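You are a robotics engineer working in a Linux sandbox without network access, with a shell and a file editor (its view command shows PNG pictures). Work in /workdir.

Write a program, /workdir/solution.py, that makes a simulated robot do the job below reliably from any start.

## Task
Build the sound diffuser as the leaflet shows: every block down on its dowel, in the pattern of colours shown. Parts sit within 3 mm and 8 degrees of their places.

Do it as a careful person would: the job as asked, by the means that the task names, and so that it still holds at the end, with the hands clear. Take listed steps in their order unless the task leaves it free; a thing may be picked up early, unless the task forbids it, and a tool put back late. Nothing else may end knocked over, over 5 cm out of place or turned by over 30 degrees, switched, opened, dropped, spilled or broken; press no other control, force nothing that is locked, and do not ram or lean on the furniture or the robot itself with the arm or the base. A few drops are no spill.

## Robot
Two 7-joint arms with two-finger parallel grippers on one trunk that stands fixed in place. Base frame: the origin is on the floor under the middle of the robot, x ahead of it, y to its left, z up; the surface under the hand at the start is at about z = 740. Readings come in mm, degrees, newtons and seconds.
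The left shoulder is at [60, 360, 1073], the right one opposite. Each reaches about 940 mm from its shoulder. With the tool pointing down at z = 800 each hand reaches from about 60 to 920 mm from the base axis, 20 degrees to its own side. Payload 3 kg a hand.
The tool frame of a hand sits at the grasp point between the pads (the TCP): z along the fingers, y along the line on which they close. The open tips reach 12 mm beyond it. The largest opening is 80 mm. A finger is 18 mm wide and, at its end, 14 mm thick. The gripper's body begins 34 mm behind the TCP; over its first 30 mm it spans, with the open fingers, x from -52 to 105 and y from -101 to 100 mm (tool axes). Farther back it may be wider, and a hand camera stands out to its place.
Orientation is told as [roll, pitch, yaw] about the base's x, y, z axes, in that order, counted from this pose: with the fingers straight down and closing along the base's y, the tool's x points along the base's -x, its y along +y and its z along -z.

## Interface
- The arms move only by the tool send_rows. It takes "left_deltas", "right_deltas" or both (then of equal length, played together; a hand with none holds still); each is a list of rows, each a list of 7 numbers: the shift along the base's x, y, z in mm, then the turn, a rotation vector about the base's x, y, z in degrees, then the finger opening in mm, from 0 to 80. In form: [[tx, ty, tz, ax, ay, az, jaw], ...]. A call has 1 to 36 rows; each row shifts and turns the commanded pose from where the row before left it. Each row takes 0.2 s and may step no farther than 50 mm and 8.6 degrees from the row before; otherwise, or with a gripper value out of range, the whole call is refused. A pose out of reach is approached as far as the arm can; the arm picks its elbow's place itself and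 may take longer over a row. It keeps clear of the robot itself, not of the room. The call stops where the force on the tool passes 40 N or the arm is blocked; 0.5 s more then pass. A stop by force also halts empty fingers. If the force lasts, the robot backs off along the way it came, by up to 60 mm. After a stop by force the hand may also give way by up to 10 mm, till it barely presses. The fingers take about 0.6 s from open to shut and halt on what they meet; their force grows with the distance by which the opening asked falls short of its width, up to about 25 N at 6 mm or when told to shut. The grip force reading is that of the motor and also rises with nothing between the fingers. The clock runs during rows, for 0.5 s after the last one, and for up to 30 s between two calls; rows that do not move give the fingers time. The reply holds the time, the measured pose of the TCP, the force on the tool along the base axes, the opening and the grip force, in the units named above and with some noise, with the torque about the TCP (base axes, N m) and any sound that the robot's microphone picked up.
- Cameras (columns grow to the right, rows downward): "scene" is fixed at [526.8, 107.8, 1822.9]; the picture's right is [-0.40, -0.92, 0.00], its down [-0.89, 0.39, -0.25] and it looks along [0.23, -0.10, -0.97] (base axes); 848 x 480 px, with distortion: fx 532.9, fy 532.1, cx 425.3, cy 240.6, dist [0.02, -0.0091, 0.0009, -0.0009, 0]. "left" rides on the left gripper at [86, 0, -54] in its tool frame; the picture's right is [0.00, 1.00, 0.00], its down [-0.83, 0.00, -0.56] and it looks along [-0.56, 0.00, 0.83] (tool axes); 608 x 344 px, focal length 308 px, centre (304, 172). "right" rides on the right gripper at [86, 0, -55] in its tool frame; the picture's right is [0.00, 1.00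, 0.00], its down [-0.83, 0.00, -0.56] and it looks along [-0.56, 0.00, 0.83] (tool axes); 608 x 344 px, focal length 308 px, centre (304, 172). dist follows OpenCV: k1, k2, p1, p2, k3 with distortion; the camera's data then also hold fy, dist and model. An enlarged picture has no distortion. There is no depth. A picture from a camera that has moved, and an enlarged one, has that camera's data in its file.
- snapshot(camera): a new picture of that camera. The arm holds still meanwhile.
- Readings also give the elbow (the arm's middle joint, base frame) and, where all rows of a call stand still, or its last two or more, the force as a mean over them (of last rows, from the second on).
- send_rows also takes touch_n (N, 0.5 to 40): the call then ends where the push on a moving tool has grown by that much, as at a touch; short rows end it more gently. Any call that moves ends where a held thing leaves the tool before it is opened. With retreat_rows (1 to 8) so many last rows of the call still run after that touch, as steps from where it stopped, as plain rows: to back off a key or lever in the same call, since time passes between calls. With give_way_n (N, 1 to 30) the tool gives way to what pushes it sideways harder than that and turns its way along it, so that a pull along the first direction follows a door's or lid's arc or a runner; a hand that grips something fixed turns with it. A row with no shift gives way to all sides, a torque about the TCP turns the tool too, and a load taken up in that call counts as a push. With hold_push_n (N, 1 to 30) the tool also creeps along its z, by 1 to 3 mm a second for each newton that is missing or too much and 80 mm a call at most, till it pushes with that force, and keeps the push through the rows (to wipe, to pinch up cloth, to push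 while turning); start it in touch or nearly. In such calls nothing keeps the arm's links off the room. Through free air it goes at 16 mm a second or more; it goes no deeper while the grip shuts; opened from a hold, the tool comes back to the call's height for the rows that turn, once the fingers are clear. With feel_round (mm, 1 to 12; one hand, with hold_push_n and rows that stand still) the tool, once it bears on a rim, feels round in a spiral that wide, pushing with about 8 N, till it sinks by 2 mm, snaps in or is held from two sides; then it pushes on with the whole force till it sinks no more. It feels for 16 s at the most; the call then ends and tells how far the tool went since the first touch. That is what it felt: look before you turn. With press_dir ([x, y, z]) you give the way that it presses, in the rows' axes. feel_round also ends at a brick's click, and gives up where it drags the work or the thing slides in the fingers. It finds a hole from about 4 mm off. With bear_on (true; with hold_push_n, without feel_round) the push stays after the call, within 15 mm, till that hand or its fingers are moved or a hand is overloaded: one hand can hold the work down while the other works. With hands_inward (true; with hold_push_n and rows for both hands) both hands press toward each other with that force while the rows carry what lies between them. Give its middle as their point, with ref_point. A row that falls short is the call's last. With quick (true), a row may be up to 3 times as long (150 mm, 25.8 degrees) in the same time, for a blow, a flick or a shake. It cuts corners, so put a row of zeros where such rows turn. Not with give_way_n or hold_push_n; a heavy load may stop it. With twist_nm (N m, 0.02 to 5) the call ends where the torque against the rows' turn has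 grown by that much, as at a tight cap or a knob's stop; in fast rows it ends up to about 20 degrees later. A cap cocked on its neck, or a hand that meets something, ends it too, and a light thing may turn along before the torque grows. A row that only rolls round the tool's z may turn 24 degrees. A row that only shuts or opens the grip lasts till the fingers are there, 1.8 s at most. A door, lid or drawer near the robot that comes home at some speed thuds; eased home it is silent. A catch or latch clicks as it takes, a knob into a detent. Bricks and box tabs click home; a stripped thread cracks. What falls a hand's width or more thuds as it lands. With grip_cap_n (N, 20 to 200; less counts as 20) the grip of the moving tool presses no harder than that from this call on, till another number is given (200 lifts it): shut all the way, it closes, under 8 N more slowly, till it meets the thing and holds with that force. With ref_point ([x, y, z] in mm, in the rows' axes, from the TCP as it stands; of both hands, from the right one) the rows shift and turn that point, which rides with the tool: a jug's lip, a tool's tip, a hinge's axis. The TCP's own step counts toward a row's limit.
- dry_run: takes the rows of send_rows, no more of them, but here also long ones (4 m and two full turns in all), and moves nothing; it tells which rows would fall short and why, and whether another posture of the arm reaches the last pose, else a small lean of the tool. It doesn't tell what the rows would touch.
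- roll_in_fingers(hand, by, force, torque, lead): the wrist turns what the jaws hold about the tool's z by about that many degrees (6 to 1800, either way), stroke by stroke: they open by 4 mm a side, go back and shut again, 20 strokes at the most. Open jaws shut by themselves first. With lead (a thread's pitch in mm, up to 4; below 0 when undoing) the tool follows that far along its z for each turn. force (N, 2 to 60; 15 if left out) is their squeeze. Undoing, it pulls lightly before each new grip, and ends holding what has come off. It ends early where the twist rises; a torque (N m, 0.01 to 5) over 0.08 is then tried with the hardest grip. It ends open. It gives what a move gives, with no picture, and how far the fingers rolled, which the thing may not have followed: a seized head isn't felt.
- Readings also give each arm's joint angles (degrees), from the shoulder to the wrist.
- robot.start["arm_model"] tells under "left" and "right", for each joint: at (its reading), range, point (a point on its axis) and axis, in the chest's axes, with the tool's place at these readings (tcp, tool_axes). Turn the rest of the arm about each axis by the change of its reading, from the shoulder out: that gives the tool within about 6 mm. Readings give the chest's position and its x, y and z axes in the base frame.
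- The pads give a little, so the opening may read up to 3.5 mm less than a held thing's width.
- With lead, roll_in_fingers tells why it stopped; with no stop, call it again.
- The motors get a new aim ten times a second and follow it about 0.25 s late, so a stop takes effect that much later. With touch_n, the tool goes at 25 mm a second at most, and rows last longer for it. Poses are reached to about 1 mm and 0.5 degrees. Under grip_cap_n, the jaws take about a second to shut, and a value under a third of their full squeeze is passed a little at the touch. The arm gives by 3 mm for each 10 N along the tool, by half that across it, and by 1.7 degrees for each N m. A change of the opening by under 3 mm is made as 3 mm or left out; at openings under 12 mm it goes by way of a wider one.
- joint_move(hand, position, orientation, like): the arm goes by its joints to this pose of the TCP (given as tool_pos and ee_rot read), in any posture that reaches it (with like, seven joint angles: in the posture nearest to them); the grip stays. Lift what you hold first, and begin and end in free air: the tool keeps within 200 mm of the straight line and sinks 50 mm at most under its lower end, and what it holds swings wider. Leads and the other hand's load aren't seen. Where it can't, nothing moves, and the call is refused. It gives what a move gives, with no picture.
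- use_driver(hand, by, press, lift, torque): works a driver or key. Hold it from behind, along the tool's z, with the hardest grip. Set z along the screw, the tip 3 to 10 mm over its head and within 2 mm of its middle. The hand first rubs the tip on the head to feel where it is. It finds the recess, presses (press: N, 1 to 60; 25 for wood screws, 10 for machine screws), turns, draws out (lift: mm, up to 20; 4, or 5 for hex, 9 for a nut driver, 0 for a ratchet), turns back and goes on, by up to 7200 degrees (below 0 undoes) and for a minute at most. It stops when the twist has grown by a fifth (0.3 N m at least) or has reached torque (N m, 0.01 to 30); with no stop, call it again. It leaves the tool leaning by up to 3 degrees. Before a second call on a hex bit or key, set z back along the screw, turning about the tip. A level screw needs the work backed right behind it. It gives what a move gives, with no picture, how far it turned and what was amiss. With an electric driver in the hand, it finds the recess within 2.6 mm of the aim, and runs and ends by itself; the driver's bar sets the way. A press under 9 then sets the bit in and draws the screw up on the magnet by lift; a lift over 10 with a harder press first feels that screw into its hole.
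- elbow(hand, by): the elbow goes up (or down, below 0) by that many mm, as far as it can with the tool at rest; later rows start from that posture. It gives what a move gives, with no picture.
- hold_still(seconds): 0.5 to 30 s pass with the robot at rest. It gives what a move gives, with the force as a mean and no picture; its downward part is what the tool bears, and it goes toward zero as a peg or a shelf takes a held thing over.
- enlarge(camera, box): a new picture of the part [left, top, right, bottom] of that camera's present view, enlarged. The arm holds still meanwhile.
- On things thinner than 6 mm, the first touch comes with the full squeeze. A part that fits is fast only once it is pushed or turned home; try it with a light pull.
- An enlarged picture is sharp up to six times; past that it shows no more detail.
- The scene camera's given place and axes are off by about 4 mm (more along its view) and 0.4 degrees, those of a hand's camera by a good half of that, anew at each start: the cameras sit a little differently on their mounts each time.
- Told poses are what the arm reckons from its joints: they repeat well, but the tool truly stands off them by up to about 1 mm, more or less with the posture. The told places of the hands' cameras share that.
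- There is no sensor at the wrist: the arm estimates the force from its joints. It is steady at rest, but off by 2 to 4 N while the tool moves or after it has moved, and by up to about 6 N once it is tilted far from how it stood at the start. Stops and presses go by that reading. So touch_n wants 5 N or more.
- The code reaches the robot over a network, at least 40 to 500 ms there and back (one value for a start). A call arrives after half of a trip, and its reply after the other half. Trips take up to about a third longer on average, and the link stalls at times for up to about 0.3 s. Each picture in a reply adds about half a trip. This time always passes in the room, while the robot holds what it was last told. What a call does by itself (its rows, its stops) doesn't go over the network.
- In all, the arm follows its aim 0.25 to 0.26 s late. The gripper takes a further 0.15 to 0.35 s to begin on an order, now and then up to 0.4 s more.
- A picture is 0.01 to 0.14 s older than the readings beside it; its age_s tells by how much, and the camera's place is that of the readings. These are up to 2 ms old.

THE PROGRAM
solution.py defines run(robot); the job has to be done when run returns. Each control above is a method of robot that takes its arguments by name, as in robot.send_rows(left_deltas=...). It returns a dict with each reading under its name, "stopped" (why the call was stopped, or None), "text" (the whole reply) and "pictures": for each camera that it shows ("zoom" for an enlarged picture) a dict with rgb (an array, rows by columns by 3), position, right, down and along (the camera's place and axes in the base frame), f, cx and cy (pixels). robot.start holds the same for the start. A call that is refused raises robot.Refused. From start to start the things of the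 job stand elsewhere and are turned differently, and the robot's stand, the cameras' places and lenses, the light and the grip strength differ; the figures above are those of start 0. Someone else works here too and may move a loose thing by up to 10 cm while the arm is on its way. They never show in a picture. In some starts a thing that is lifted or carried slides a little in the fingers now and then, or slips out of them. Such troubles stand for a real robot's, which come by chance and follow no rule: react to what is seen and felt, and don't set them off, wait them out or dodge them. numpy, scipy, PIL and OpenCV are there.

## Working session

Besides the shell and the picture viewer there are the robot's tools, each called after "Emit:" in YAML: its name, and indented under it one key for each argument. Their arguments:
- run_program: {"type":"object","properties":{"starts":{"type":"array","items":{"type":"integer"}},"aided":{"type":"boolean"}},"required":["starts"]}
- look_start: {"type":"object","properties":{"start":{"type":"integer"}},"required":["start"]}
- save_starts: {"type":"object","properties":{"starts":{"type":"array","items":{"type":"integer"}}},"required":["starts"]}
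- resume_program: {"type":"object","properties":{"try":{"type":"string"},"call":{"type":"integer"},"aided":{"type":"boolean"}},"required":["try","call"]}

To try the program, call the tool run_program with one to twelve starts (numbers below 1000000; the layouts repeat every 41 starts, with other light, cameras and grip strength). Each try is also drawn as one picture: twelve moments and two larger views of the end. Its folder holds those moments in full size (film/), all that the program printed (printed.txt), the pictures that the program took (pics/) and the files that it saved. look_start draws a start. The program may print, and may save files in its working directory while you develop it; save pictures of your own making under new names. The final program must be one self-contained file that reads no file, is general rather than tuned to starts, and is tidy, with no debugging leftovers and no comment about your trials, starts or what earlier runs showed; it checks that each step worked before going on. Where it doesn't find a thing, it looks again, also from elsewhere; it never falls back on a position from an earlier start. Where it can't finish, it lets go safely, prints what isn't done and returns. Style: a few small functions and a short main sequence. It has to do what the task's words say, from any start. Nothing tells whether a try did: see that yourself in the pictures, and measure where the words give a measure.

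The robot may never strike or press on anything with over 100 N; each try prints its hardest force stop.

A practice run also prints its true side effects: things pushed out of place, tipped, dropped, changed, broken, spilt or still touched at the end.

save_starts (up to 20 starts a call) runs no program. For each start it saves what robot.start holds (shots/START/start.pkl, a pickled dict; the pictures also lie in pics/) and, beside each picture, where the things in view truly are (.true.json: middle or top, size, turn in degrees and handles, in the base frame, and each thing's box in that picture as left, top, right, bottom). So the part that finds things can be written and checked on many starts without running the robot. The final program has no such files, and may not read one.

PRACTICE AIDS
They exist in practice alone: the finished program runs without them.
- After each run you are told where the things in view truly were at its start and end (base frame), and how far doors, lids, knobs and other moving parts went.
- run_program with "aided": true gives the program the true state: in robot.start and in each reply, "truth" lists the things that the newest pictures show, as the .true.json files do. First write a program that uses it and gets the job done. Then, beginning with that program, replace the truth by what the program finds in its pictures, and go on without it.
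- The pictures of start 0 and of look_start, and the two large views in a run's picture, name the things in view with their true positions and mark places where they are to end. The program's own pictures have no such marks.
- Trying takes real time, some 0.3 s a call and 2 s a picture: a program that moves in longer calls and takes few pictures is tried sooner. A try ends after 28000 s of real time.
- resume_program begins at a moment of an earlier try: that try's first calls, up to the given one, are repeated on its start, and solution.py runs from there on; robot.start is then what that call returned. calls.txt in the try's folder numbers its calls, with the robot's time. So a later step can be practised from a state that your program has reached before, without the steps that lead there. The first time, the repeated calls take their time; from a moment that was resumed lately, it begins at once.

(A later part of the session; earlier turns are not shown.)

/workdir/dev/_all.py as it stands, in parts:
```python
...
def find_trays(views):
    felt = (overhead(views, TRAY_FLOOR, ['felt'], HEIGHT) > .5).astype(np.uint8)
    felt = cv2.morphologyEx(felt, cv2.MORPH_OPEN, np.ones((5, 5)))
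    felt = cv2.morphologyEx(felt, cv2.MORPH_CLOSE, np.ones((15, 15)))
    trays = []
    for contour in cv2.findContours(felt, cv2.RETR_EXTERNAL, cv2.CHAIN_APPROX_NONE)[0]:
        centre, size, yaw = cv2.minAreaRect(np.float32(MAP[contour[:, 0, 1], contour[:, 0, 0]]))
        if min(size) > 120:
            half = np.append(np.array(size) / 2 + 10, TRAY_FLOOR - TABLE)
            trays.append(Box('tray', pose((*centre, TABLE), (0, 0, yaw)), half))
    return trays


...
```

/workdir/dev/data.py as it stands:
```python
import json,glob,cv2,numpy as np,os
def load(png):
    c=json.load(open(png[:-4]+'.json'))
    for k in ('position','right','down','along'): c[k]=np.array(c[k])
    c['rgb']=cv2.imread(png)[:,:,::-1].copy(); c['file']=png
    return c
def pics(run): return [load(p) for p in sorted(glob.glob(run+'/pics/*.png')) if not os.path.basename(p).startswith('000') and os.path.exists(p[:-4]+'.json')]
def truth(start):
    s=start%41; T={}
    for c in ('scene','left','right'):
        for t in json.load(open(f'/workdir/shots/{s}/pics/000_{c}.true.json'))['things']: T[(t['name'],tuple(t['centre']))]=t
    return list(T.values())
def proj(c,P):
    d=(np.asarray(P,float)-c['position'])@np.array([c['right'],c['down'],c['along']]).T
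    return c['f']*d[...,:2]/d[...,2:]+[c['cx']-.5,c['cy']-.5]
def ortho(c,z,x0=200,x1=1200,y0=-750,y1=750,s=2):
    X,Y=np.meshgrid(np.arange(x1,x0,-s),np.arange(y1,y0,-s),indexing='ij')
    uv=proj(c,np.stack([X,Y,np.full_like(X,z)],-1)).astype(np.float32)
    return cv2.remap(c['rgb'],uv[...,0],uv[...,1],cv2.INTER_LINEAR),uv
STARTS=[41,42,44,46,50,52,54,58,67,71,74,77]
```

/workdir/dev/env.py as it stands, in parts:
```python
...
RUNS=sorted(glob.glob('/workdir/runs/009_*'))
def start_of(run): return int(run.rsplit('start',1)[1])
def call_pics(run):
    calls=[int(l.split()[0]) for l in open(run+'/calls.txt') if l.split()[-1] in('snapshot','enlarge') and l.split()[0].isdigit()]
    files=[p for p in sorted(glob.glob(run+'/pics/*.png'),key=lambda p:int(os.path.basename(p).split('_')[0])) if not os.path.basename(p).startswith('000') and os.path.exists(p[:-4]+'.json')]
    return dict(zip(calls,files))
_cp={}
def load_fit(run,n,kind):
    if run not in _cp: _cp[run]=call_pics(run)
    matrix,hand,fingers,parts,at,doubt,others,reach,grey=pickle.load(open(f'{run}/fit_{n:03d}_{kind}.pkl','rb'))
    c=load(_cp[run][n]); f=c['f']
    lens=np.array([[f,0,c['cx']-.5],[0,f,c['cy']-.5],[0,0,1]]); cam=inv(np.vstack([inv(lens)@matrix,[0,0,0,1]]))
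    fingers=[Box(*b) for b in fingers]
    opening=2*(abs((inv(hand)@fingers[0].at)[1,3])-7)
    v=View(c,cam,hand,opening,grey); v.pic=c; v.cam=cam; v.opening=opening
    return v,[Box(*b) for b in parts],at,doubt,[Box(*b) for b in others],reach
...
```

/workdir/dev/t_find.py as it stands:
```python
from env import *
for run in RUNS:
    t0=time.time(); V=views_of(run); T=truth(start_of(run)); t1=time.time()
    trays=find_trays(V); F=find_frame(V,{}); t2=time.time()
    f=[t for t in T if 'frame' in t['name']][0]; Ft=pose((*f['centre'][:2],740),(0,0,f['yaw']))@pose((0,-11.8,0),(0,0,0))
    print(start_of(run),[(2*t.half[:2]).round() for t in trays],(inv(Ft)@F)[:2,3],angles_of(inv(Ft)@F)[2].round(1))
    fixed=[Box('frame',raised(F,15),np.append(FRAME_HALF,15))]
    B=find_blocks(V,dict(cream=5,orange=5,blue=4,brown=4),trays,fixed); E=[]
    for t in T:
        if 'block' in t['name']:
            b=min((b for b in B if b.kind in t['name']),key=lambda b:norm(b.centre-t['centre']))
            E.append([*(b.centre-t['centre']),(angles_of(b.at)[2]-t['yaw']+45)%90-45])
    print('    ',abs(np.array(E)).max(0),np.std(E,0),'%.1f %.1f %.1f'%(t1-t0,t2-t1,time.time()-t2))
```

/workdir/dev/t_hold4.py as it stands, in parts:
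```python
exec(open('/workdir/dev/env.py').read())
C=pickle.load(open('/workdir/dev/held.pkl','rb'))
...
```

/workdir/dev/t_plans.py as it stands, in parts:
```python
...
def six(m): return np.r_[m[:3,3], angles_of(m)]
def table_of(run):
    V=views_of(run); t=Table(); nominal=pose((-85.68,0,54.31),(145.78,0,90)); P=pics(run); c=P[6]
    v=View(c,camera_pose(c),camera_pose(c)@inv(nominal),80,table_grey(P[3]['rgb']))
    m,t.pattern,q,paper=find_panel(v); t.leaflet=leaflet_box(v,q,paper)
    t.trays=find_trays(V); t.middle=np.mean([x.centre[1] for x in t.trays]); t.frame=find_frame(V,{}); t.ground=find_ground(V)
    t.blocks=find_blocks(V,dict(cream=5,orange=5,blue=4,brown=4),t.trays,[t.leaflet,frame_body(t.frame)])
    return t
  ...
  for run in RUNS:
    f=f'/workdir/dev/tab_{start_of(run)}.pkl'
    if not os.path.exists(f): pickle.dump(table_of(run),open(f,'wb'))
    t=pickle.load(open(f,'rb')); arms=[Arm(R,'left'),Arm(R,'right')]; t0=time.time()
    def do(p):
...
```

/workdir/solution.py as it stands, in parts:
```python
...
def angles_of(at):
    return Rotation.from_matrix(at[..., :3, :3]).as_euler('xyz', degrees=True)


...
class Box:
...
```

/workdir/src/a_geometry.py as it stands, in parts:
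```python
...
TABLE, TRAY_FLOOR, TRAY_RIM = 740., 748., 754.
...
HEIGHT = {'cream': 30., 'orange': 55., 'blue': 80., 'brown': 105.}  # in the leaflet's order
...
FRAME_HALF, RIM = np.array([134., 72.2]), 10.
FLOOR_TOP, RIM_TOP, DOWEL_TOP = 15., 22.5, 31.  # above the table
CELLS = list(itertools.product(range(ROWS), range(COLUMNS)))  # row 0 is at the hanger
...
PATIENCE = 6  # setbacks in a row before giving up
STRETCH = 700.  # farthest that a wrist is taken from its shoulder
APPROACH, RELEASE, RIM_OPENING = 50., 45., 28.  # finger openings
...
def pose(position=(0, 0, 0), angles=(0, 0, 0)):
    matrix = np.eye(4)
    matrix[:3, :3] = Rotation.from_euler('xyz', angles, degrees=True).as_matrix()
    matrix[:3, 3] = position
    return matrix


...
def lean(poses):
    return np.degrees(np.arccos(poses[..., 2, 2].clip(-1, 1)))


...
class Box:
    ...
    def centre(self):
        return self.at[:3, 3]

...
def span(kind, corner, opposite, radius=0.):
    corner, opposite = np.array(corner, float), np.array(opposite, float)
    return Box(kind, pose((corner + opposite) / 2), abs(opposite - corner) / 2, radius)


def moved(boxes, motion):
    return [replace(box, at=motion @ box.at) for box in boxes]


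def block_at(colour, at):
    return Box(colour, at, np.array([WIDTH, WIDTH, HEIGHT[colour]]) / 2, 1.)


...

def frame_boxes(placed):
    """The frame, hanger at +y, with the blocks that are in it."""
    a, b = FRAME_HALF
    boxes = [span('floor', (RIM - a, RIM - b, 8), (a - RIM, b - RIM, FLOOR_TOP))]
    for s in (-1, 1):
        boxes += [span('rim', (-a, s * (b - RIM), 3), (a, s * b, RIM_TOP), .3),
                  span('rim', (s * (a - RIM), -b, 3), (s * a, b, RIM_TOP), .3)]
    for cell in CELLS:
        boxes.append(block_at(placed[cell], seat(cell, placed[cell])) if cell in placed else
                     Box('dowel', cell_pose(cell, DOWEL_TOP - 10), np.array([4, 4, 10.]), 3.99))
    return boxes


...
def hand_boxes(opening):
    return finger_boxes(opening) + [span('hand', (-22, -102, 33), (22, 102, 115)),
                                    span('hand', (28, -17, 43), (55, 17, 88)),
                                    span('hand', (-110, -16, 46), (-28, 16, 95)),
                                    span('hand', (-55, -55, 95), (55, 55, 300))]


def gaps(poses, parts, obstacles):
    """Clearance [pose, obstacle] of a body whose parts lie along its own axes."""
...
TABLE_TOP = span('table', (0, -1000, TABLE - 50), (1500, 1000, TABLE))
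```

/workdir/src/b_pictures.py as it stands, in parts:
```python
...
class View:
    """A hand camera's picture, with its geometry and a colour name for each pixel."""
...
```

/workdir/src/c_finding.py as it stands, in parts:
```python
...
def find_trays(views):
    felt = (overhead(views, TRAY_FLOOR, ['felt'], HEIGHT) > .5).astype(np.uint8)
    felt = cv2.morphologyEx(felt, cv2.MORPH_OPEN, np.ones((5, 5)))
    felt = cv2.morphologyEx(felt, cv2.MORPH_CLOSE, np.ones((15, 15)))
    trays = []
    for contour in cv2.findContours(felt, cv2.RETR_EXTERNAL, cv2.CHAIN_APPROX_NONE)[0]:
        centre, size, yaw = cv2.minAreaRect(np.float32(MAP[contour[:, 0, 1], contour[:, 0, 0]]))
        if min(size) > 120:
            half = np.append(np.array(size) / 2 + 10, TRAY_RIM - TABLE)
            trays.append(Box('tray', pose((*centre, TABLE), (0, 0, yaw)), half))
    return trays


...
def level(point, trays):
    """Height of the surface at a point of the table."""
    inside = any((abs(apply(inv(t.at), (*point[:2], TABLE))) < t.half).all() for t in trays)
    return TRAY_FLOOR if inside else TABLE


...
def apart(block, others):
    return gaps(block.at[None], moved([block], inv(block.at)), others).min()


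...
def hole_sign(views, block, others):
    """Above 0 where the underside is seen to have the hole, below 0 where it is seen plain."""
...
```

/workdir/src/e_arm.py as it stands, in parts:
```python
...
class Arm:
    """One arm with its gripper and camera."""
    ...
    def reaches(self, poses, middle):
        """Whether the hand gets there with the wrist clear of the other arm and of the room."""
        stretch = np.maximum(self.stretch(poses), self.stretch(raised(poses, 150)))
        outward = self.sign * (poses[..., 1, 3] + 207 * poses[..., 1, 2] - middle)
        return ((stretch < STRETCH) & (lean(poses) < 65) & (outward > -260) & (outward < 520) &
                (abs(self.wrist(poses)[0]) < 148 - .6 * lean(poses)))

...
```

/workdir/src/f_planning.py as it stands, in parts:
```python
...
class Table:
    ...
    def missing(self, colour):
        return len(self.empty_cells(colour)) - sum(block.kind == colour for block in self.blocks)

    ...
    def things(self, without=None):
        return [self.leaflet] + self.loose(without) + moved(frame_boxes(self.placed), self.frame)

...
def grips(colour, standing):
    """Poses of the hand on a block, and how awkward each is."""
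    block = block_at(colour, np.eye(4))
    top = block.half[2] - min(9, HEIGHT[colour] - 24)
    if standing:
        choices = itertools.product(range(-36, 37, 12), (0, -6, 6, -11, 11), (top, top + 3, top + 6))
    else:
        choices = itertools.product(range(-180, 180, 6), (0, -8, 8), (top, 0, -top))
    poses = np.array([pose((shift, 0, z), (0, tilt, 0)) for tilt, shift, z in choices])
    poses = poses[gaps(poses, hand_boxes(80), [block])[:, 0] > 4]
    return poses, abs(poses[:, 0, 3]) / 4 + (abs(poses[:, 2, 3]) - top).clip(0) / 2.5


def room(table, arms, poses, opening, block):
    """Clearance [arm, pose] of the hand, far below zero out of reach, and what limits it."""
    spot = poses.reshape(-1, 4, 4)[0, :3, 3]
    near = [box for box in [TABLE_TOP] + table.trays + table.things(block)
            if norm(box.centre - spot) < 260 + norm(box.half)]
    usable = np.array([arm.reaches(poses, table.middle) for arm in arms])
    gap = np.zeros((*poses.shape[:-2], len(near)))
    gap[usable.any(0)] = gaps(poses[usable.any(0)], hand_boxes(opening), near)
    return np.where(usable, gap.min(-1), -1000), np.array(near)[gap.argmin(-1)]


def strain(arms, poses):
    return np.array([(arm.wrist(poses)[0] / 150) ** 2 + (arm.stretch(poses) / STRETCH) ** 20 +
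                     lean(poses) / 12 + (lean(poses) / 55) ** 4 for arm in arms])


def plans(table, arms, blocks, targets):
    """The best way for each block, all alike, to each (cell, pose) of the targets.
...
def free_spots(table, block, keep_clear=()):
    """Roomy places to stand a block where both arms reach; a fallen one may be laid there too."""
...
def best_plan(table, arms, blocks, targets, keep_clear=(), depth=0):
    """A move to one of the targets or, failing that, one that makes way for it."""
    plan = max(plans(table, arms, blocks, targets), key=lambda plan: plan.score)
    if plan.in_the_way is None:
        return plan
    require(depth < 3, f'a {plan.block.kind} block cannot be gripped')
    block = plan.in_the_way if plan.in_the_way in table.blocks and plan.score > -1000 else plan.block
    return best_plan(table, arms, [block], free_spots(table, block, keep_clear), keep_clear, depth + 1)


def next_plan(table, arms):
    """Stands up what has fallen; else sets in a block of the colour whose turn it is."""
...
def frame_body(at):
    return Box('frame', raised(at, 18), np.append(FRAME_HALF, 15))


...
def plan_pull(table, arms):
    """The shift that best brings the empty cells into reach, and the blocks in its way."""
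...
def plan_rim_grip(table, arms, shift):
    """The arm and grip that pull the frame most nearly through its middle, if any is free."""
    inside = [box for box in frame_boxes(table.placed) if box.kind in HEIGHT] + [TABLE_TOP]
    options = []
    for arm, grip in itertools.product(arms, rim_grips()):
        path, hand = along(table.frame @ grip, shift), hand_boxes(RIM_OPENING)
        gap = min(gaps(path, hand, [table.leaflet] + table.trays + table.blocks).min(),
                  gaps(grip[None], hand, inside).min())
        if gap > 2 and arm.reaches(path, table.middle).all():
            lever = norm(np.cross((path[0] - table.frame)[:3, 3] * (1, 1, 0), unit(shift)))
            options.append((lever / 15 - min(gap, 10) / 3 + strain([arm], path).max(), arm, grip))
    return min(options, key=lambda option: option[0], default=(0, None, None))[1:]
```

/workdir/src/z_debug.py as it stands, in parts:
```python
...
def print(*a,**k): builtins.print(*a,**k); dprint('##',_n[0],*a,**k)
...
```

```bash
cd /workdir && sed -i 's/find_blocks(/find_standing(/' dev/t_plans.py dev/t_find.py && sed -i "s/t=pickle.load(open(f,'rb')); arms/t=pickle.load(open(f,'rb')); [x.half.__setitem__(2,14) for x in t.trays]; arms/" dev/t_plans.py && cat > dev/t_right.py <<'E'
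from t_plans import *
rng=np.random.default_rng(1)
for run in RUNS[:int(sys.argv[1])]:
  for trial in range(4):
    t=pickle.load(open(f'/workdir/dev/tab_{start_of(run)}.pkl','rb')); [x.half.__setitem__(2,14) for x in t.trays]; arms=[Arm(R,'left'),Arm(R,'right')]; t0=time.time()
    shift,way=plan_pull(t,arms); t.frame=pose(shift)@t.frame; t.blocks=[b for b in t.blocks if b not in way]
    colour=list(HEIGHT)[trial]; b=next(b for b in t.blocks if b.kind==colour); t.blocks.remove(b)
    for c in CELLS:
        if HEIGHT[t.pattern[c]]<HEIGHT[colour]: t.placed[c]=t.pattern[c]
    t.blocks=[x for x in t.blocks if HEIGHT[x.kind]>=HEIGHT[colour]]
    for _ in range(1000):
        u=rng.uniform(); p=b.centre*u+(1-u)*t.frame[:3,3]+rng.normal(0,35,3); flip=trial<2 and rng.uniform()<.4
        n=block_at(colour,pose((*p[:2],level(p,t.trays)+(b.half[2] if flip else 20)),(0,180 if flip else 90,rng.uniform(0,360))))
        if apart(n,t.blocks+[frame_body(t.frame),t.leaflet])>2: break
    t.blocks.append(n); print(start_of(run),colour,six(n.at).round(),end=' ')
    for _ in range(8):
        if all(map(t.stands,t.blocks)): break
        try: p=next_plan(t,arms)
        except Setback as e: print(e,end=''); break
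        t.blocks.remove(p.block); t.blocks.append(replace(p.block,at=p.target))
        print('| %s %s lean %.0f->%.0f blk %.0f (%.0f)'%(p.arm.side[0],p.block.kind[:2],lean(p.start@p.grip),lean(p.target@p.grip),lean(p.target),p.score),end=' ')
    print('%.0fs'%(time.time()-t0))
E
cd dev && (timeout 280 python3 t_plans.py > /tmp/p.txt 2>&1 &) ; timeout 280 python3 t_right.py 8; cut -c1-420 /tmp/p.txt
```

```text
101 cream [573. 283. 760. 166.  90.   0.] a cream block cannot be gripped3s
101 orange [705. 438. 776. 180.   0. 169.] | l or lean 36->54 blk 90 (-26) | l or lean 48->42 blk 0 (4) 1s
101 blue [808. 282. 760. 139.  90.   0.] a blue block cannot be gripped2s
101 brown [724. 294. 768.  58.  90.   0.] | l br lean 30->60 blk 0 (0) 1s
106 cream [653. 467. 768. 148.  90.   0.] | l cr lean 0->0 blk 90 (-20) | l cr lean 0->0 blk 90 (-16) | l cr lean 0->0 blk 90 (-16) | l cr lean 0->0 blk 90 (-16) | l cr lean 0->0 blk 90 (-16) | l cr lean 0->0 blk 90 (-16) | l cr lean 0->0 blk 90 (-16) | l cr lean 0->0 blk 90 (-16) 7s
106 orange [752. 489. 776. 180.   0. -38.] | l or lean 36->54 blk 90 (-26) | r or lean 48->42 blk 0 (4) 1s
106 blue [ 854.  507.  768. -130.   90.    0.] | l bl lean 12->12 blk 90 (-21) | r bl lean 42->48 blk 0 (4) 1s
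106 brown [ 802.  200.  760. -159.   90.    0.] a brown block cannot be gripped2s
108 cream [587. 197. 760.  96.  90.   0.] a cream block cannot be gripped3s
108 orange [ 733. -210.  768.  180.    0.  167.] | r or lean 60->30 blk 90 (-25) | r or lean 48->42 blk 0 (4) 2s
108 blue [ 731. -146.  760.  -12.   90.    0.] | r bl lean 0->0 blk 90 (-17) | r bl lean 48->42 blk 0 (4) 2s
108 brown [ 646. -109.  760.   17.   90.    0.] a brown block cannot be gripped3s
110 cream [527. 355. 760.  -8.  90.   0.] | l cr lean 0->0 blk 90 (-16) | l cr lean 0->0 blk 90 (-16) | l cr lean 0->0 blk 90 (-16) | l cr lean 0->0 blk 90 (-16) | l cr lean 0->0 blk 90 (-16) | l cr lean 0->0 blk 90 (-16) | l cr lean 0->0 blk 90 (-16) | l cr lean 0->0 blk 90 (-16) 5s
110 orange [589. 183. 760. -12.  90.   0.] | l or lean 30->60 blk 0 (-3) 1s
110 blue [ 758.  238.  768. -139.   90.    0.] | l br lean 0->0 blk 0 (14) | l bl lean 30->60 blk 0 (1) 2s
110 brown [734. 180. 760.  59.  90.   0.] | l br lean 0->0 blk 90 (-16) | l br lean 42->48 blk 0 (4) 1s
112 cream [623. 298. 763. 180.   0.  -2.] a cream block cannot be gripped2s
112 orange [ 603.  270.  768. -100.   90.    0.] | l or lean 0->0 blk 90 (-17) | r or lean 48->42 blk 0 (4) 1s
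112 blue [610. 260. 760.  60.  90.   0.] a blue block cannot be gripped2s
112 brown [ 792. -180.  768. -154.   90.    0.] | r br lean 48->42 blk 0 (2) 1s
115 cream [488. 207. 755. 180.   0.  41.] a cream block cannot be gripped3s
115 orange [564. 110. 776. 180.   0. -77.] | r or lean 42->48 blk 90 (-24) | r or lean 30->60 blk 0 (0) 1s
115 blue [ 581. -472.  768.  104.   90.    0.] | r bl lean 30->60 blk 0 (1) 1s
115 brown [ 730. -326.  768. -111.   90.    0.] | r br lean 36->54 blk 0 (1) 1s
118 cream [571. 337. 755. 180.   0.  46.] a cream block cannot be gripped2s
118 orange [690. 438. 776. 180.   0. -44.] | l or lean 36->54 blk 90 (-25) | l or lean 30->60 blk 0 (4) 1s
118 blue [ 639.  292.  760. -153.   90.    0.] a blue block cannot be gripped1s
118 brown [ 724. -103.  768. -149.   90.    0.] | r br lean 54->36 blk 0 (2) 0s
82 cream [ 710. -187.  755.  180.    0.  -62.] | r or lean 0->0 blk 0 (15) a cream block cannot be gripped3s
82 orange [ 485. -464.  760.   23.   90.    0.] | r or lean 0->0 blk 90 (-16) | l or lean 48->42 blk 0 (4) 1s
82 blue [ 802. -225.  768.  153.   90.    0.] | r bl lean 30->60 blk 0 (1) 0s
82 brown [ 813. -264.  768.   33.   90.    0.] | r br lean 0->0 blk 90 (-18) | l br lean 36->54 blk 0 (4) 1s
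101 18 mid 111 [780. 122.] [-180  -12    0] 0 grip ('left', array([41.2, 67.2]))
Lcr(11) Lcr(11) Rcr(10) Lcr(9) Lcr(9) Ror(14) Rorx11(10) Lor(8) Lor(8) Rorx-11(3) Lbl(14) Rbl(13) Rbl/-24x6(-1) Lbr*/-12(12) Lbl/-12(11) Lbr(15) Lbr/-12(12) Rbr/-12(11) Rbr/-24(9) 3s
106 18 mid 55 [765.  72.] [-90   0   0] 0 grip ('left', array([ 41.2, -67.2]))
Lcr(10) Rcr(9) Lcr(8) Lcr(8) Lcrx-11(6) Ror(14) Ror(12) Ror(11) Lor/-12(10) Lbr*(15) Lor(14) Lbl(14) Rbl(13) Lbl/-12(12) Rbl/-24x-6(6) Lbr(14) Lbr/-12(11) Rbr/-12(11) Rbr/-12(11) 4s
108 18 mid -42 [768.   5.] [-165    0    0] 0 grip ('right', array([129. ,  20.6]))
Lcr(10) Rcr(10) Lcr(10) Lcr(10) Rcr(8) Ror(14) Rorx-6(12) Ror(10) Lor/-24(8) Lbr*(14) Lbr*/-12(10) Lor/-24(9) Lbl(14) Rbl(14) Lbl/-12(11) Rbl/12(10) Rbr(14) Rbr(14) Rbr/12(11) Rbr/-12(11) 4s
110 18 mid 54 [739.  69.] [-135  -48    0] 0 grip ('left', array([-129. ,   20.6]))
Lcr(11) Rcr(10) Lcr(9) Lcr(8) Rcr(8) Lor(14) Ror(14) Ror(14) Lorx-6(12) Rbr*/-24(10) Ror(6) Rbl(14) Lbl(14) Rbl/-12(11) Lbl/-24x-11(1) Rbr(14) Lbr(14) Rbr/-12(11) Lbr/-24(10) 5s
112 18 mid 94 [814.  76.] [-210    0    0] 1 Lcr*(15) grip ('left', array([ 0. , 67.2]))
Lcr(11) Lcr(9) Lcr(8) Lcr(8) Rcrx-6(6) Lor(15) Ror(14) Ror(14) Lorx-6(13) Rorx6(12) Lbl(14) Lbl(14) Rbl(14) Rbl(12) Lbr(14) Lbr(14) Rbr/-12(11) Rbr/-12(11) 5s
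115 18 mid -98 [665. -84.] [-105   12    0] 0 grip ('right', array([129. ,  20.6]))
Rcr(11) Rcr(10) Lcr(10) Lcr(9) Rcr(7) Ror(14) Ror(14) Lor(14) Lorx-6(12) Ror(6) Rbl(14) Rbl(14) Lbl(14) Lblx-6(11) Rbr(14) Rbr(14) Lbr(14) Lbr/-12(11) 3s
118 18 mid 113 [762. 145.] [-240  -12    0] 0 grip ('left', array([-129. ,  -20.6]))
Lcr(11) Lcr(11) Lcr(11) Lcr(10) Rcr(7) Lor(14) Lor(14) Ror(14) Rorx-11(10) Rorx-6(5) Lbl(14) Rbl(14) Lbl/-12(12) Rbl/-12(9) Lbr(14) Rbr(13) Lbr/-12(12) Rbr/-12(11) 3s
82 18 mid -38 [794. -54.] [-150    0    0] 0 grip ('right', array([-41.2,  67.2]))
Rcr(11) Rcr(10) Rcr(10) Lcr(9) Rcr(9) Ror(14) Ror(14) Ror(14) Lor(7) Lorx6(6) Rbl(14) Lbl(13) Lbl(13) Rbr*/-12x6(5) Rbl/-12(10) Rbr(14) Rbr(13) Lbr/-24(9) Lbr/24(8) 3s
85 18 mid 56 [794.  61.] [-225    0    0] 0 grip ('left', array([-41.2,  67.2]))
Lcr(10) Lcr(9) Lcr(9) Rcr(9) Rcr(7) Ror(14) Lor(13) Lor(14) Ror(11) Rorx-6(11) Lbl(14) Rbl(14) Lbl(13) Rbl/-24(6) Rbr(14) Lbr/-12(12) Lbr/-12(12) Rbr/-12(11) 3s
89 18 mid 11 [723.   5.] [-120    0    0] 0 grip ('right', array([-129. ,  -20.6]))
Lcr(10) Rcr(10) Rcr(9) Lcr(8) Lcr(9) Lor(14) Ror(14) Ror(14) Ror(14) Lorx-6(5) Lbl(14) Rbl(14) Rbl/-24x-11(4) Lbr*/24(10) Lbr*/-12(12) Lbl/-12(11) Lbr(14) Lbr(14) Rbr(13) Rbr/-12x-6(9) 4s
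91 18 mid -43 [779. -47.] [-150   12    0] 1 Rcr*(15) grip ('right', array([  0. , -67.2]))
Rcr(11) Rcr(10) Lcr(9) Lcr(9) Lcrx-11(4) Ror(14) Lor(14) Ror(14) Rorx-6(4) Lbl*(15) Lor/-36(5) Rbl(14) Lbl(14) Rbl/-24(9) Lbr*(14) Lbl/-12(10) Rbr(14) Rbr/-12(12) Rbr/-12(11) Lbr/-24(9) 3s
94 18 mid 86 [723.  82.] [-45   0   0] 0 grip ('left', array([  0. , -67.2]))
Lcr(11) Lcr(10) Lcr(9) Lcr(9) Rcr(7) Ror(14) Ror(14) Lorx-6(13) Lor(8) Rorx-6(4) Lbl(14) Rbl(14) Lblx-6(12) Rbl/-24x11(-0) Lbrx-6(12) Lbr/-12(12) Rbr/-12(12) Rbr/-12(11) 3s/workdir/dev/t_right.py:15: UserWarning: Gimbal lock detected. Setting third angle to zero since it is not possible to uniquely determine all angles.
  t.blocks.append(n); print(start_of(run),colour,six(n.at).round(),end=' ')
```

```bash
cd /workdir && python3 - <<'E'
s=open('src/f_planning.py').read()
s=s.replace("itertools.product(range(-180, 180, 6), (0, -8, 8), (top, 0, -top))","itertools.product(range(-180, 180, 6), (0, -6, 6, -12, 12), (0, top, -top, top + 5, -top - 5))")
s=s.replace("[TABLE_TOP] + table.trays + table.things(block)","[TABLE_TOP] + tray_boxes(table.trays) + table.things(block)")
s=s.replace("gaps(path, hand, [table.leaflet] + table.trays + table.blocks)","gaps(path, hand, [table.leaflet] + tray_boxes(table.trays) + table.blocks)")
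open('src/f_planning.py','w').write(s)
s=open('src/c_finding.py').read()
s=s.replace("TRAY_RIM - TABLE)","TRAY_FLOOR - TABLE)")
open('src/c_finding.py','w').write(s)
s=open('src/a_geometry.py').read()
s=s.replace('''def frame_boxes(placed):
    """The frame, hanger at +y, with the blocks that are in it."""
    a, b = FRAME_HALF
    boxes = [span('floor', (RIM - a, RIM - b, 8), (a - RIM, b - RIM, FLOOR_TOP))]
    for s in (-1, 1):
        boxes += [span('rim', (-a, s * (b - RIM), 3), (a, s * b, RIM_TOP), .3),
                  span('rim', (s * (a - RIM), -b, 3), (s * a, b, RIM_TOP), .3)]
''','''def rim_boxes(a, b, top):
    return [box for s in (-1, 1) for box in (span('rim', (-a, s * (b - RIM), 3), (a, s * b, top), .3),
                                             span('rim', (s * (a - RIM), -b, 3), (s * a, b, top), .3))]


def tray_boxes(trays):
    return trays + [box for tray in trays for box in moved(rim_boxes(*tray.half[:2], TRAY_RIM - TABLE), tray.at)]


def frame_boxes(placed):
    """The frame, hanger at +y, with the blocks that are in it."""
    a, b = FRAME_HALF
    boxes = [span('floor', (RIM - a, RIM - b, 8), (a - RIM, b - RIM, FLOOR_TOP))] + rim_boxes(a, b, RIM_TOP)
''')
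open('src/a_geometry.py','w').write(s)
E
sed -i 's/ \[x.half.__setitem__(2,14) for x in t.trays\];//' dev/t_plans.py dev/t_right.py
sed -i 's/if apart(n,t.blocks+\[frame_body(t.frame),t.leaflet\])>2: break/if apart(n,t.blocks+[frame_body(t.frame),t.leaflet])>2 and apart(n,tray_boxes(t.trays))>-.1: break/' dev/t_right.py
cd dev; timeout 500 python3 -W ignore t_right.py 12 | cut -c1-220
```

```text
101 cream [573. 283. 760. 166.  90.   0.] a cream block cannot be gripped5s
101 orange [705. 438. 776. 180.   0. 169.] | l or lean 36->54 blk 90 (-26) | l or lean 48->42 blk 0 (5) 2s
101 blue [673. 232. 760.  59.  90.   0.] | l bl lean 30->60 blk 0 (-6) 1s
101 brown [702. 190. 760. -88.  90.   0.] a brown block cannot be gripped5s
106 cream [ 566.  359.  755.  180.    0. -107.] | l cr lean 30->60 blk 90 (-28) | l cr lean 30->60 blk 0 (0) 3s
106 orange [732. 415. 776. 180.   0. 146.] | l br lean 0->0 blk 0 (15) | l or lean 0->0 blk 0 (5) | l or lean 36->54 blk 90 (-25) | l or lean 0->0 blk 90 (-16) | l or lean 30->60 blk 0 (5) 6s
106 blue [812. 331. 768. -10.  90.   0.] | l br lean 12->12 blk 0 (12) | l bl lean 6->6 blk 90 (-23) | l bl lean 0->0 blk 90 (-16) | l bl lean 30->60 blk 0 (4) 7s
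106 brown [783. 304. 768. -90.  90.   0.] | l br lean 30->60 blk 0 (2) 2s
108 cream [605. 115. 760. -24.  90.   0.] | l cr lean 0->0 blk 90 (-24) | l cr lean 30->60 blk 0 (-0) 3s
108 orange [ 683. -185.  760.   91.   90.    0.] | r or lean 30->60 blk 0 (3) 1s
108 blue [ 709. -136.  760. -172.   90.    0.] | r bl lean 30->60 blk 0 (-0) 1s
108 brown [ 776. -299.  768.  -58.   90.    0.] | r br lean 0->0 blk 90 (-17) | r br lean 48->42 blk 0 (5) 4s
110 cream [536. 180. 760. -73.  90.   0.] | l cr lean 36->54 blk 0 (-2) 3s
110 orange [691. 281. 776. 180.   0. 113.] | l or lean 60->30 blk 90 (-25) | l or lean 48->42 blk 0 (5) 3s
110 blue [ 714.  168.  760. -116.   90.    0.] | l bl lean 30->60 blk 0 (3) 1s
110 brown [ 708.  183.  760. -151.   90.    0.] | l br lean 0->0 blk 90 (-21) | l br lean 30->60 blk 0 (4) 3s
112 cream [606. 330. 763. 180.   0. -16.] | l cr lean 30->60 blk 90 (-31) | l cr lean 30->60 blk 0 (0) 3s
112 orange [691. 378. 776. 180.   0. 101.] | l bl lean 0->0 blk 0 (12) | l or lean 36->54 blk 90 (-26) | r or lean 48->42 blk 0 (5) 3s
112 blue [791. 482. 768.  25.  90.   0.] | l bl lean 0->0 blk 90 (-17) | l bl lean 42->48 blk 0 (5) 2s
112 brown [ 744. -137.  768.  142.   90.    0.] | r br lean 30->60 blk 0 (4) 1s
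115 cream [465. 249. 760.   3.  90.   0.] | l cr lean 0->0 blk 90 (-16) | l cr lean 30->60 blk 0 (0) 2s
115 orange [624. 321. 776. 180.   0.  49.] | l or lean 36->54 blk 90 (-25) | l or lean 30->60 blk 0 (4) 3s
115 blue [ 551. -244.  760.  -27.   90.    0.] | r bl lean 30->60 blk 0 (-1) 1s
115 brown [ 764. -368.  768.  165.   90.    0.] | r br lean 0->0 blk 90 (-21) | r br lean 36->54 blk 0 (-2) 2s
118 cream [510. 338. 755. 180.   0.  -1.] | l cr lean 0->0 blk 0 (15) | l cr lean 54->36 blk 90 (-30) | r cr lean 30->60 blk 0 (0) 4s
118 orange [498. 264. 760. -81.  90.   0.] | l or lean 30->60 blk 0 (4) 1s
118 blue [735. 417. 768.  23.  90.   0.] | l br lean 0->0 blk 0 (15) | l bl lean 0->0 blk 90 (-17) | r bl lean 30->60 blk 0 (5) 3s
118 brown [ 754. -184.  768.   86.   90.    0.] | r br lean 0->0 blk 90 (-16) | r br lean 30->60 blk 0 (4) 2s
82 cream [ 644. -264.  768.  -78.   90.    0.] | r cr lean 0->0 blk 90 (-18) | r cr lean 30->60 blk 0 (-0) 3s
82 orange [ 506. -422.  768.  180.    0.   47.] | r or lean 36->54 blk 90 (-25) | r or lean 30->60 blk 0 (4) 2s
82 blue [ 783. -141.  760.   59.   90.    0.] | r bl lean 0->0 blk 90 (-17) | r bl lean 30->60 blk 0 (4) 2s
82 brown [ 814. -287.  768.  -82.   90.    0.] | r br lean 0->0 blk 90 (-18) | l br lean 36->54 blk 0 (5) 2s
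85 cream [685. 437. 768. -53.  90.   0.] | l cr lean 0->0 blk 90 (-18) | l cr lean 30->60 blk 0 (0) 3s
85 orange [ 770.  394.  776. -180.    0. -177.] | l bl lean 0->0 blk 0 (15) | l or lean 42->48 blk 90 (-31) | r or lean 48->42 blk 0 (5) 3s
85 blue [ 636. -190.  768.  -76.   90.    0.] | r bl lean 42->48 blk 0 (3) 1s
85 brown [ 689. -265.  768.   58.   90.    0.] | r br lean 36->54 blk 0 (4) 1s
89 cream [ 432. -241.  760.   93.   90.    0.] | r cr lean 30->60 blk 0 (0) 2s
89 orange [ 641. -421.  776.  180.    0.   85.] | r or lean 42->48 blk 90 (-24) | r or lean 30->60 blk 0 (4) 3s
89 blue [ 656. -129.  760.  142.   90.    0.] | r bl lean 0->0 blk 90 (-20) | r bl lean 30->60 blk 0 (3) 2s
89 brown [ 748. -294.  768.   -6.   90.    0.] | r br lean 0->0 blk 90 (-17) | r br lean 48->42 blk 0 (3) 2s
91 cream [ 664.  189.  763. -180.    0. -135.] a cream block cannot be gripped6s
91 orange [ 726. -271.  768.  129.   90.    0.] | r or lean 0->0 blk 90 (-18) | r or lean 30->60 blk 0 (4) 2s
91 blue [ 783. -123.  760. -147.   90.    0.] | r bl lean 0->0 blk 90 (-17) | r bl lean 48->42 blk 0 (5) 2s
91 brown [ 785. -300.  768.   43.   90.    0.] | r br lean 0->0 blk 90 (-17) | r br lean 48->42 blk 0 (5) 2s
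94 cream [ 709.  488.  768. -125.   90.    0.] | l cr lean 36->54 blk 0 (3) 1s
94 orange [728. 348. 776. 180.   0.  50.] a orange block cannot be gripped3s
94 blue [806. 444. 768. -91.  90.   0.] | l bl lean 30->60 blk 0 (3) 1s
94 brown [862. 451. 768. 165.  90.   0.] | l br lean 30->60 blk 0 (4) 2s
```

```bash
cd /workdir && python3 - <<'E'
s=open('src/f_planning.py').read()
a=s.index("def room("); b=s.index("def strain")
s=s[:a]+'''def room(table, arms, poses, opening, least, block):
    """Clearance [arm, pose] of the hand, HOPELESS where clearing can't help, and the block in its way."""
    spot = poses.reshape(-1, 4, 4)[0, :3, 3]
    near = [box for box in [TABLE_TOP] + tray_boxes(table.trays) + table.things(block)
            if norm(box.centre - spot) < 260 + norm(box.half)]
    usable = np.array([arm.reaches(poses, table.middle) for arm in arms])
    gap = np.zeros((*poses.shape[:-2], len(near)))
    gap[usable.any(0)] = gaps(poses[usable.any(0)], hand_boxes(opening), near)
    usable &= gap[..., [box not in table.blocks for box in near]].min(-1) >= least
    return np.where(usable, gap.min(-1), HOPELESS), np.array(near)[gap.argmin(-1)]


'''+s[b:]
s=s.replace("room(table, arms, poses, opening, block)","room(table, arms, poses, opening, least, block)")
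s=s.replace("plan.in_the_way if plan.in_the_way in table.blocks and plan.score > -1000 else plan.block","plan.in_the_way if plan.score > HOPELESS else plan.block")
open('src/f_planning.py','w').write(s)
s=open('src/a_geometry.py').read()
s=s.replace("STRETCH = 700.","HOPELESS = -1000.\nSTRETCH = 700.")
open('src/a_geometry.py','w').write(s)
s=open('dev/t_right.py').read()
s=s.replace("except Setback as e: print(e,end=''); break","except Setback as e:\n            print(e,end=''); pickle.dump(t,open(f'/tmp/fail_{start_of(run)}_{colour}.pkl','wb')); break")
open('dev/t_right.py','w').write(s)
E
cd dev; timeout 500 python3 -W ignore t_right.py 12 | cut -c1-220 | grep cannot; cat > t_why.py <<'E'
from t_plans import *
import t_plans
arms=[Arm(R,'left'),Arm(R,'right')]
for f in glob.glob('/tmp/fail_*.pkl'):
    t=pickle.load(open(f,'rb')); b=t.blocks[-1]; print(f,six(b.at).round(),'frame',six(t.frame).round(), [(x.kind,round(apart(b,[x]))) for x in tray_boxes(t.trays)+t.things(b) if apart(b,[x])<40])
    for d in range(3):
        p=max(plans(t,arms,[b],free_spots(t,b)),key=lambda p:p.score); print('  ',b.kind,b.centre.round(),round(p.score),p.in_the_way and (p.in_the_way.kind,p.in_the_way.centre.round()))
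        if p.score<-1000 or not p.in_the_way: break
        b=p.in_the_way
E
python3 -W ignore t_why.py
```

```text
101 cream [573. 283. 760. 166.  90.   0.] a cream block cannot be gripped8s
101 brown [702. 190. 760. -88.  90.   0.] a brown block cannot be gripped4s
94 orange [728. 348. 776. 180.   0.  50.] a orange block cannot be gripped4s
/tmp/fail_101_cream.pkl [573. 283. 760. 166.  90.   0.] frame [600. 110. 740.   0.   0. 118.] [('tray', 13), ('rim', 13), ('rim', 13), ('cream', 35), ('floor', 19), ('rim', 9), ('rim', 9), ('dowel', 40)]
   cream [573. 283. 760.] -4083 ('table', array([750.,   0., 715.]))
/tmp/fail_101_brown.pkl [702. 190. 760. -88.  90.   0.] frame [600. 110. 740.   0.   0. 118.] [('floor', 22), ('rim', 12), ('orange', 37), ('cream', 23), ('blue', 26)]
   brown [702. 190. 760.] -4083 ('tray', array([762., 435., 740.]))
/tmp/fail_94_orange.pkl [728. 348. 776. 180.   0.  50.] frame [678.  82. 740.   0.   0. -90.] [('tray', 0), ('blue', 15), ('orange', 7)]
   orange [728. 348. 776.] -159 ('orange', array([767., 377., 776.]))
   orange [767. 377. 776.] -101 ('orange', array([728., 348., 776.]))
   orange [728. 348. 776.] -159 ('orange', array([767., 377., 776.]))
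```

```bash
cd /workdir && python3 - <<'E'
s=open('src/f_planning.py').read()
s=s.replace("(0, -6, 6, -12, 12), (0, top, -top, top + 5, -top - 5))","range(-18, 19, 6), (0, top, -top, top + 5, -top - 5))")
s=s.replace('''    poses = poses[gaps(poses, hand_boxes(80), [block])[:, 0] > 4]
''','''    inset = (block.half - abs(poses @ (0, 0, -5, 1))[:, :3]).min(1)
    poses = poses[(inset > 5) & (gaps(poses, hand_boxes(80), [block])[:, 0] > 4)]
''')
open('src/f_planning.py','w').write(s)
E
cat > src/z_debug.py <<'E'


# ======== debug wrapper
DROPS = {}
import pickle, builtins, time as _time
_log=open('log.txt','w')
def dprint(*a,**k): builtins.print(*a,**k,file=_log,flush=True)
def print(*a,**k): builtins.print(_n[0],*[str(x)[:110] for x in a],**k); dprint('##',_n[0],*a,**k)
np.set_printoptions(precision=2, suppress=True, linewidth=220)
import warnings; warnings.simplefilter('ignore')
def six(m): return np.r_[m[:3,3], angles_of(m)]
def plain(bs): return [(b.kind,b.at,b.half,b.radius) for b in bs]
_n=[0]; _E=[1e3]; _T=[None]; _drop=[None]; _ins=[0]
_look=Arm.look
def look(self,box=None):
    v=_look(self,box); v.n=_n[0]
    pickle.dump((v.matrix,v.hand,self.opening,v.grey),open('view_%04d.pkl'%v.n,'wb'))
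    return v
Arm.look=look
_fit=fit; _quiet=[0]
def fit(views, parts, at, doubt, others=(), reach=10):
    r=_fit(views, parts, at, doubt, others, reach)
    if len(views)==1 and not _quiet[0]:
        dprint('   fit',_n[0],parts[0].kind,six(inv(at)@r[0]),'%.2f'%r[1]); pickle.dump((plain(parts),at,doubt,plain(others),reach),open('fit_%04d_%s.pkl'%(_n[0],parts[0].kind),'wb'))
    return r
_move=Arm.move
def move(self,*t,**k):
    r=_move(self,*t,**k); d=self.reading; s=self.side
    if s=='left' and _T[0] and _T[0].frame is not None: _E[0]=min(_E[0],_T[0].middle+640-d['left_elbow'][1])
    extra=[l[:150] for l in d['text'].split('\n') if l and not l.startswith(('left_','right_','chest','time','left joints','right joints','stopped'))]
    aim=t[-1] if t else self.at
    if r or k.get('touch_n') or extra or norm((self.at-aim)[:3,3])>4:
        dprint('  mv',_n[0],s[0],'t%.0f'%d['time'],six(self.at).round(1),'err',(six(self.at)-six(aim)).round(1)[:3],'F',d[s+'_wrist_force'],'w',d[s+'_opening'],(r or '')[:70],extra or '')
    return r
Arm.move=move
_rows=Arm.rows
def rows(self,targets,step):
    R=list(_rows(self,targets,step))
    if _drop[0] is not None and self.jaw==0 and len(R)>8:
        for r in R[int(_drop[0]*(len(R)-1)):]: r[6]=52.
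        R+=[[0.]*6+[52.]]*2+[[0.]*7]*4; _drop[0]=None
    return R
Arm.rows=rows
_insert=insert
def insert(table,plan,held):
    _ins[0]+=1; _drop[0]=DROPS.get(_ins[0]); return _insert(table,plan,held)
_carry=carry_out
def carry_out(table,arms,p):
    dprint('PLAN',_n[0],p.arm.side,p.block.kind,p.block.centre.round(),'->',p.cell,p.target[:3,3].round(),'lean %.0f>%.0f'%(lean(p.start),lean(p.target)),'grip',six(p.grip)[[0,2]],'%.0f>%.0f'%(lean(p.start@p.grip),lean(p.target@p.grip)),'score %.1f'%p.score,'wall %.0f'%_E[0])
    _carry(table,arms,p)
_pp=plan_pull
def plan_pull(t,a):
    r=_pp(t,a); dprint('PULL',six(t.frame),r[0],[b.centre.round() for b in r[1]]); return r
_lk=likeliest
def likeliest(*a):
    _quiet[0]+=1; r=_lk(*a); _quiet[0]-=1
    if r[0]>.25 or a[2][3]: dprint('%s %.2f'%(r[1].kind[:2],r[0]),r[1].centre[:2].round().astype(int),end='; ')
    return r
_fs=find_stray
def find_stray(views,colour,spot,known):
    pickle.dump(([v.n for v in views],colour,spot,plain(known)),open('stray_%04d.pkl'%_n[0],'wb')); t0=_time.time()
    dprint('\nSTRAY',_n[0],colour,spot,len(views),end=' '); b=_fs(views,colour,spot,known)
    dprint(b and (six(b.at).round(),'lean %.0f'%lean(b.at),'hole %.2f %.2f'%(hole_sign(views,b,known),hole_sign(views,replace(b,at=b.at@pose(angles=(180,0,0))),known))),'%.0fs'%(_time.time()-t0))
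    return b
_ss=stray_spots
def stray_spots(views,colour,known,near):
    if _T[0].missing(colour): pickle.dump(([v.n for v in views],colour,plain(known),near),open('spots_%04d_%s.pkl'%(_n[0],colour),'wb'))
    return _ss(views,colour,known,near)
_sv=survey
def survey(arms,table):
    _T[0]=table; _sv(arms,table); dprint('\nSURVEY',_n[0],len(table.blocks),len(table.placed))
class Counter:
    Refused=Exception
    def __init__(s,r): s.r=r; s.start=r.start; s.Refused=r.Refused
    def __getattr__(s,k):
        def f(**kw):
            _n[0]+=1; return getattr(s.r,k)(**kw)
        return f
_run=run
def run(robot):
    _run(Counter(robot)); t=_T[0]; print('wall %.0f'%_E[0],'cpu %.0f'%_time.process_time())
    pickle.dump((t.frame,t.placed,plain(t.blocks)),open('end.pkl','wb'))
E
cat > dev/build.sh <<'E'
#!/bin/bash
cd /workdir
if [ "$1" = dbg ]; then cat src/[a-z]_*.py > solution.py; [ -n "$2" ] && sed -i "s/^DROPS = {}/DROPS = $2/" solution.py; else cat src/[a-y]_*.py > solution.py; fi
python3 -c "import ast;ast.parse(open('solution.py').read())" && wc -l solution.py; python3 -m pyflakes solution.py 2>/dev/null | grep -v "redefinition\|z_debug" | head
E
python3 - <<'E'
s=open('/workdir/dev/env.py').read()
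a=s.index("def load_fit")
s=s[:a]+'''def load_view(run,n):
    if run not in _cp: _cp[run]=call_pics(run)
    matrix,hand,opening,grey=pickle.load(open(f'{run}/view_{n:04d}.pkl','rb'))
    c=load(_cp[run][n]); f=c['f']
    lens=np.array([[f,0,c['cx']-.5],[0,f,c['cy']-.5],[0,0,1]]); cam=inv(np.vstack([inv(lens)@matrix,[0,0,0,1]]))
    v=View(c,cam,hand,opening,grey); v.pic=c; v.cam=cam; v.opening=opening; v.n=n
    return v
def boxes(bs): return [Box(*b) for b in bs]
def load_fit(run,n,kind):
    parts,at,doubt,others,reach=pickle.load(open(f'{run}/fit_{n:04d}_{kind}.pkl','rb'))
    return load_view(run,n),boxes(parts),at,doubt,boxes(others),reach
def six(m): return np.r_[m[:3,3], angles_of(m)]
'''
open('/workdir/dev/env.py','w').write(s)
E
dev/build.sh dbg; cd dev; timeout 500 python3 -W ignore t_right.py 2 | cut -c1-220
```

```text
1289 solution.py
101 cream [573. 283. 760. 166.  90.   0.] | l cr lean 0->0 blk 90 (-25) | l cr lean 36->54 blk 0 (2) 2s
101 orange [705. 438. 776. 180.   0. 169.] | l or lean 36->54 blk 90 (-26) | l or lean 48->42 blk 0 (5) 3s
101 blue [673. 232. 760.  59.  90.   0.] | l bl lean 36->54 blk 0 (-1) 1s
101 brown [702. 190. 760. -88.  90.   0.] | l br lean 30->60 blk 0 (-7) 1s
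106 cream [ 566.  359.  755.  180.    0. -107.] | l cr lean 30->60 blk 90 (-28) | l cr lean 36->54 blk 0 (2) 3s
106 orange [732. 415. 776. 180.   0. 146.] | l br lean 0->0 blk 0 (15) | l or lean 0->0 blk 0 (5) | l or lean 36->54 blk 90 (-25) | l or lean 0->0 blk 90 (-16) | l or lean 30->60 blk 0 (5) 8s
106 blue [812. 331. 768. -10.  90.   0.] | l br lean 12->12 blk 0 (12) | l bl lean 0->0 blk 90 (-23) | l bl lean 30->60 blk 0 (-2) 5s
106 brown [783. 304. 768. -90.  90.   0.] | l br lean 30->60 blk 0 (2) 1s
```

Emit:
run_program:
  starts: [2,3]

```text
start 2: the program ran to its end; ended at 870 s after 345 calls; force stops 0; side effects: none; picture: runs/014_start2/film.png
truly, at the start (base frame, mm): diffuser frame middle [771.0, 23.0, 755.0], turned -78.0 degrees; cream block middle [506.0, 205.0, 755.0], turned 171.0 degrees; orange block middle [444.0, -311.0, 767.0], turned 123.0 degrees; cream block middle [612.0, 251.0, 763.0], turned -99.0 degrees; blue block middle [808.0, 419.0, 788.0], turned -81.0 degrees; brown block middle [838.0, 349.0, 800.0], turned -161.0 degrees; orange block middle [684.0, -225.0, 775.0], turned 51.0 degrees; orange block middle [710.0, 335.0, 775.0], turned -83.0 degrees; brown block middle [822.0, -337.0, 800.0], turned 84.0 degrees; blue block middle [827.0, -254.0, 788.0], turned 70.0 degrees; cream block middle [459.0, -120.0, 755.0], turned -163.0 degrees; orange block middle [737.0, 401.0, 775.0], turned 179.0 degrees; blue block middle [714.0, -409.0, 788.0], turned 131.0 degrees; blue block middle [726.0, 250.0, 788.0], turned 165.0 degrees; cream block middle [465.0, 335.0, 755.0], turned -27.0 degrees; brown block middle [839.0, -412.0, 800.0], turned -74.0 degrees
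truly, at the end (base frame, mm): diffuser frame middle [632.0, 24.0, 755.0], turned -77.0 degrees; cream block middle [576.0, 32.0, 770.0], turned 103.0 degrees; orange block middle [604.0, -89.0, 782.0], turned -167.0 degrees; cream block middle [625.0, 1.0, 770.0], turned -166.0 degrees; blue block middle [616.0, 41.0, 795.0], turned -77.0 degrees; brown block middle [656.0, 50.0, 807.0], turned -77.0 degrees; orange block middle [635.0, -39.0, 782.0], turned 13.0 degrees; orange block middle [597.0, 121.0, 782.0], turned 13.0 degrees; brown block middle [594.0, -49.0, 807.0], turned 103.0 degrees; blue block middle [644.0, -79.0, 795.0], turned 103.0 degrees; cream block middle [647.0, 90.0, 770.0], turned -167.0 degrees; orange block middle [665.0, 10.0, 782.0], turned -167.0 degrees; blue block middle [585.0, -8.0, 795.0], turned -167.0 degrees; blue block middle [637.0, 130.0, 795.0], turned -164.0 degrees; cream block middle [557.0, 112.0, 770.0], turned -77.0 degrees; brown block middle [675.0, -30.0, 807.0], turned 13.0 degrees
345 wall 261 cpu 50

start 3: the program ran to its end; ended at 1559 s after 657 calls; force stops 0; side effects: none; picture: runs/014_start3/film.png
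truly, at the start (base frame, mm): diffuser frame middle [786.0, 65.0, 755.0], turned 68.0 degrees; cream block middle [650.0, 456.0, 763.0], turned -132.0 degrees; orange block middle [646.0, -344.0, 775.0], turned -101.0 degrees; cream block middle [553.0, 268.0, 755.0], turned -55.0 degrees; blue block middle [834.0, 454.0, 788.0], turned 166.0 degrees; brown block middle [868.0, 387.0, 800.0], turned -120.0 degrees; orange block middle [825.0, -167.0, 775.0], turned -97.0 degrees; orange block middle [772.0, 396.0, 775.0], turned -73.0 degrees; brown block middle [867.0, -366.0, 800.0], turned 73.0 degrees; blue block middle [885.0, -203.0, 788.0], turned -150.0 degrees; cream block middle [699.0, -181.0, 763.0], turned 178.0 degrees; orange block middle [760.0, 469.0, 775.0], turned -98.0 degrees; blue block middle [721.0, -348.0, 788.0], turned 176.0 degrees; blue block middle [731.0, 283.0, 788.0], turned 124.0 degrees; cream block middle [656.0, 344.0, 763.0], turned 155.0 degrees; brown block middle [783.0, -374.0, 800.0], turned -29.0 degrees
truly, at the end (base frame, mm): diffuser frame middle [573.0, 62.0, 755.0], turned 67.0 degrees; cream block middle [586.0, 168.0, 770.0], turned -114.0 degrees; orange block middle [598.0, -16.0, 782.0], turned -23.0 degrees; cream block middle [523.0, 16.0, 770.0], turned -22.0 degrees; blue block middle [507.0, -22.0, 795.0], turned 157.0 degrees; brown block middle [647.0, 98.0, 807.0], turned 157.0 degrees; orange block middle [555.0, 92.0, 782.0], turned -22.0 degrees; orange block middle [608.0, 114.0, 782.0], turned 158.0 degrees; brown block middle [570.0, 130.0, 807.0], turned 157.0 degrees; blue block middle [625.0, 152.0, 795.0], turned 160.0 degrees; cream block middle [583.0, -54.0, 770.0], turned -112.0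 degrees; orange block middle [663.0, 136.0, 782.0], turned -113.0 degrees; blue block middle [576.0, 38.0, 795.0], turned -112.0 degrees; blue block middle [631.0, 60.0, 795.0], turned 68.0 degrees; cream block middle [593.0, 76.0, 770.0], turned 68.0 degrees; brown block middle [560.0, 0.0, 807.0], turned -21.0 degrees
267 Setback: the right arm fell short.
357 Setback: a brown block would not go down on its dowel.
421 Setback: a brown block would not go down on its dowel.
567 Setback: a brown block would not go down on its dowel.
657 wall 285 cpu 102
```

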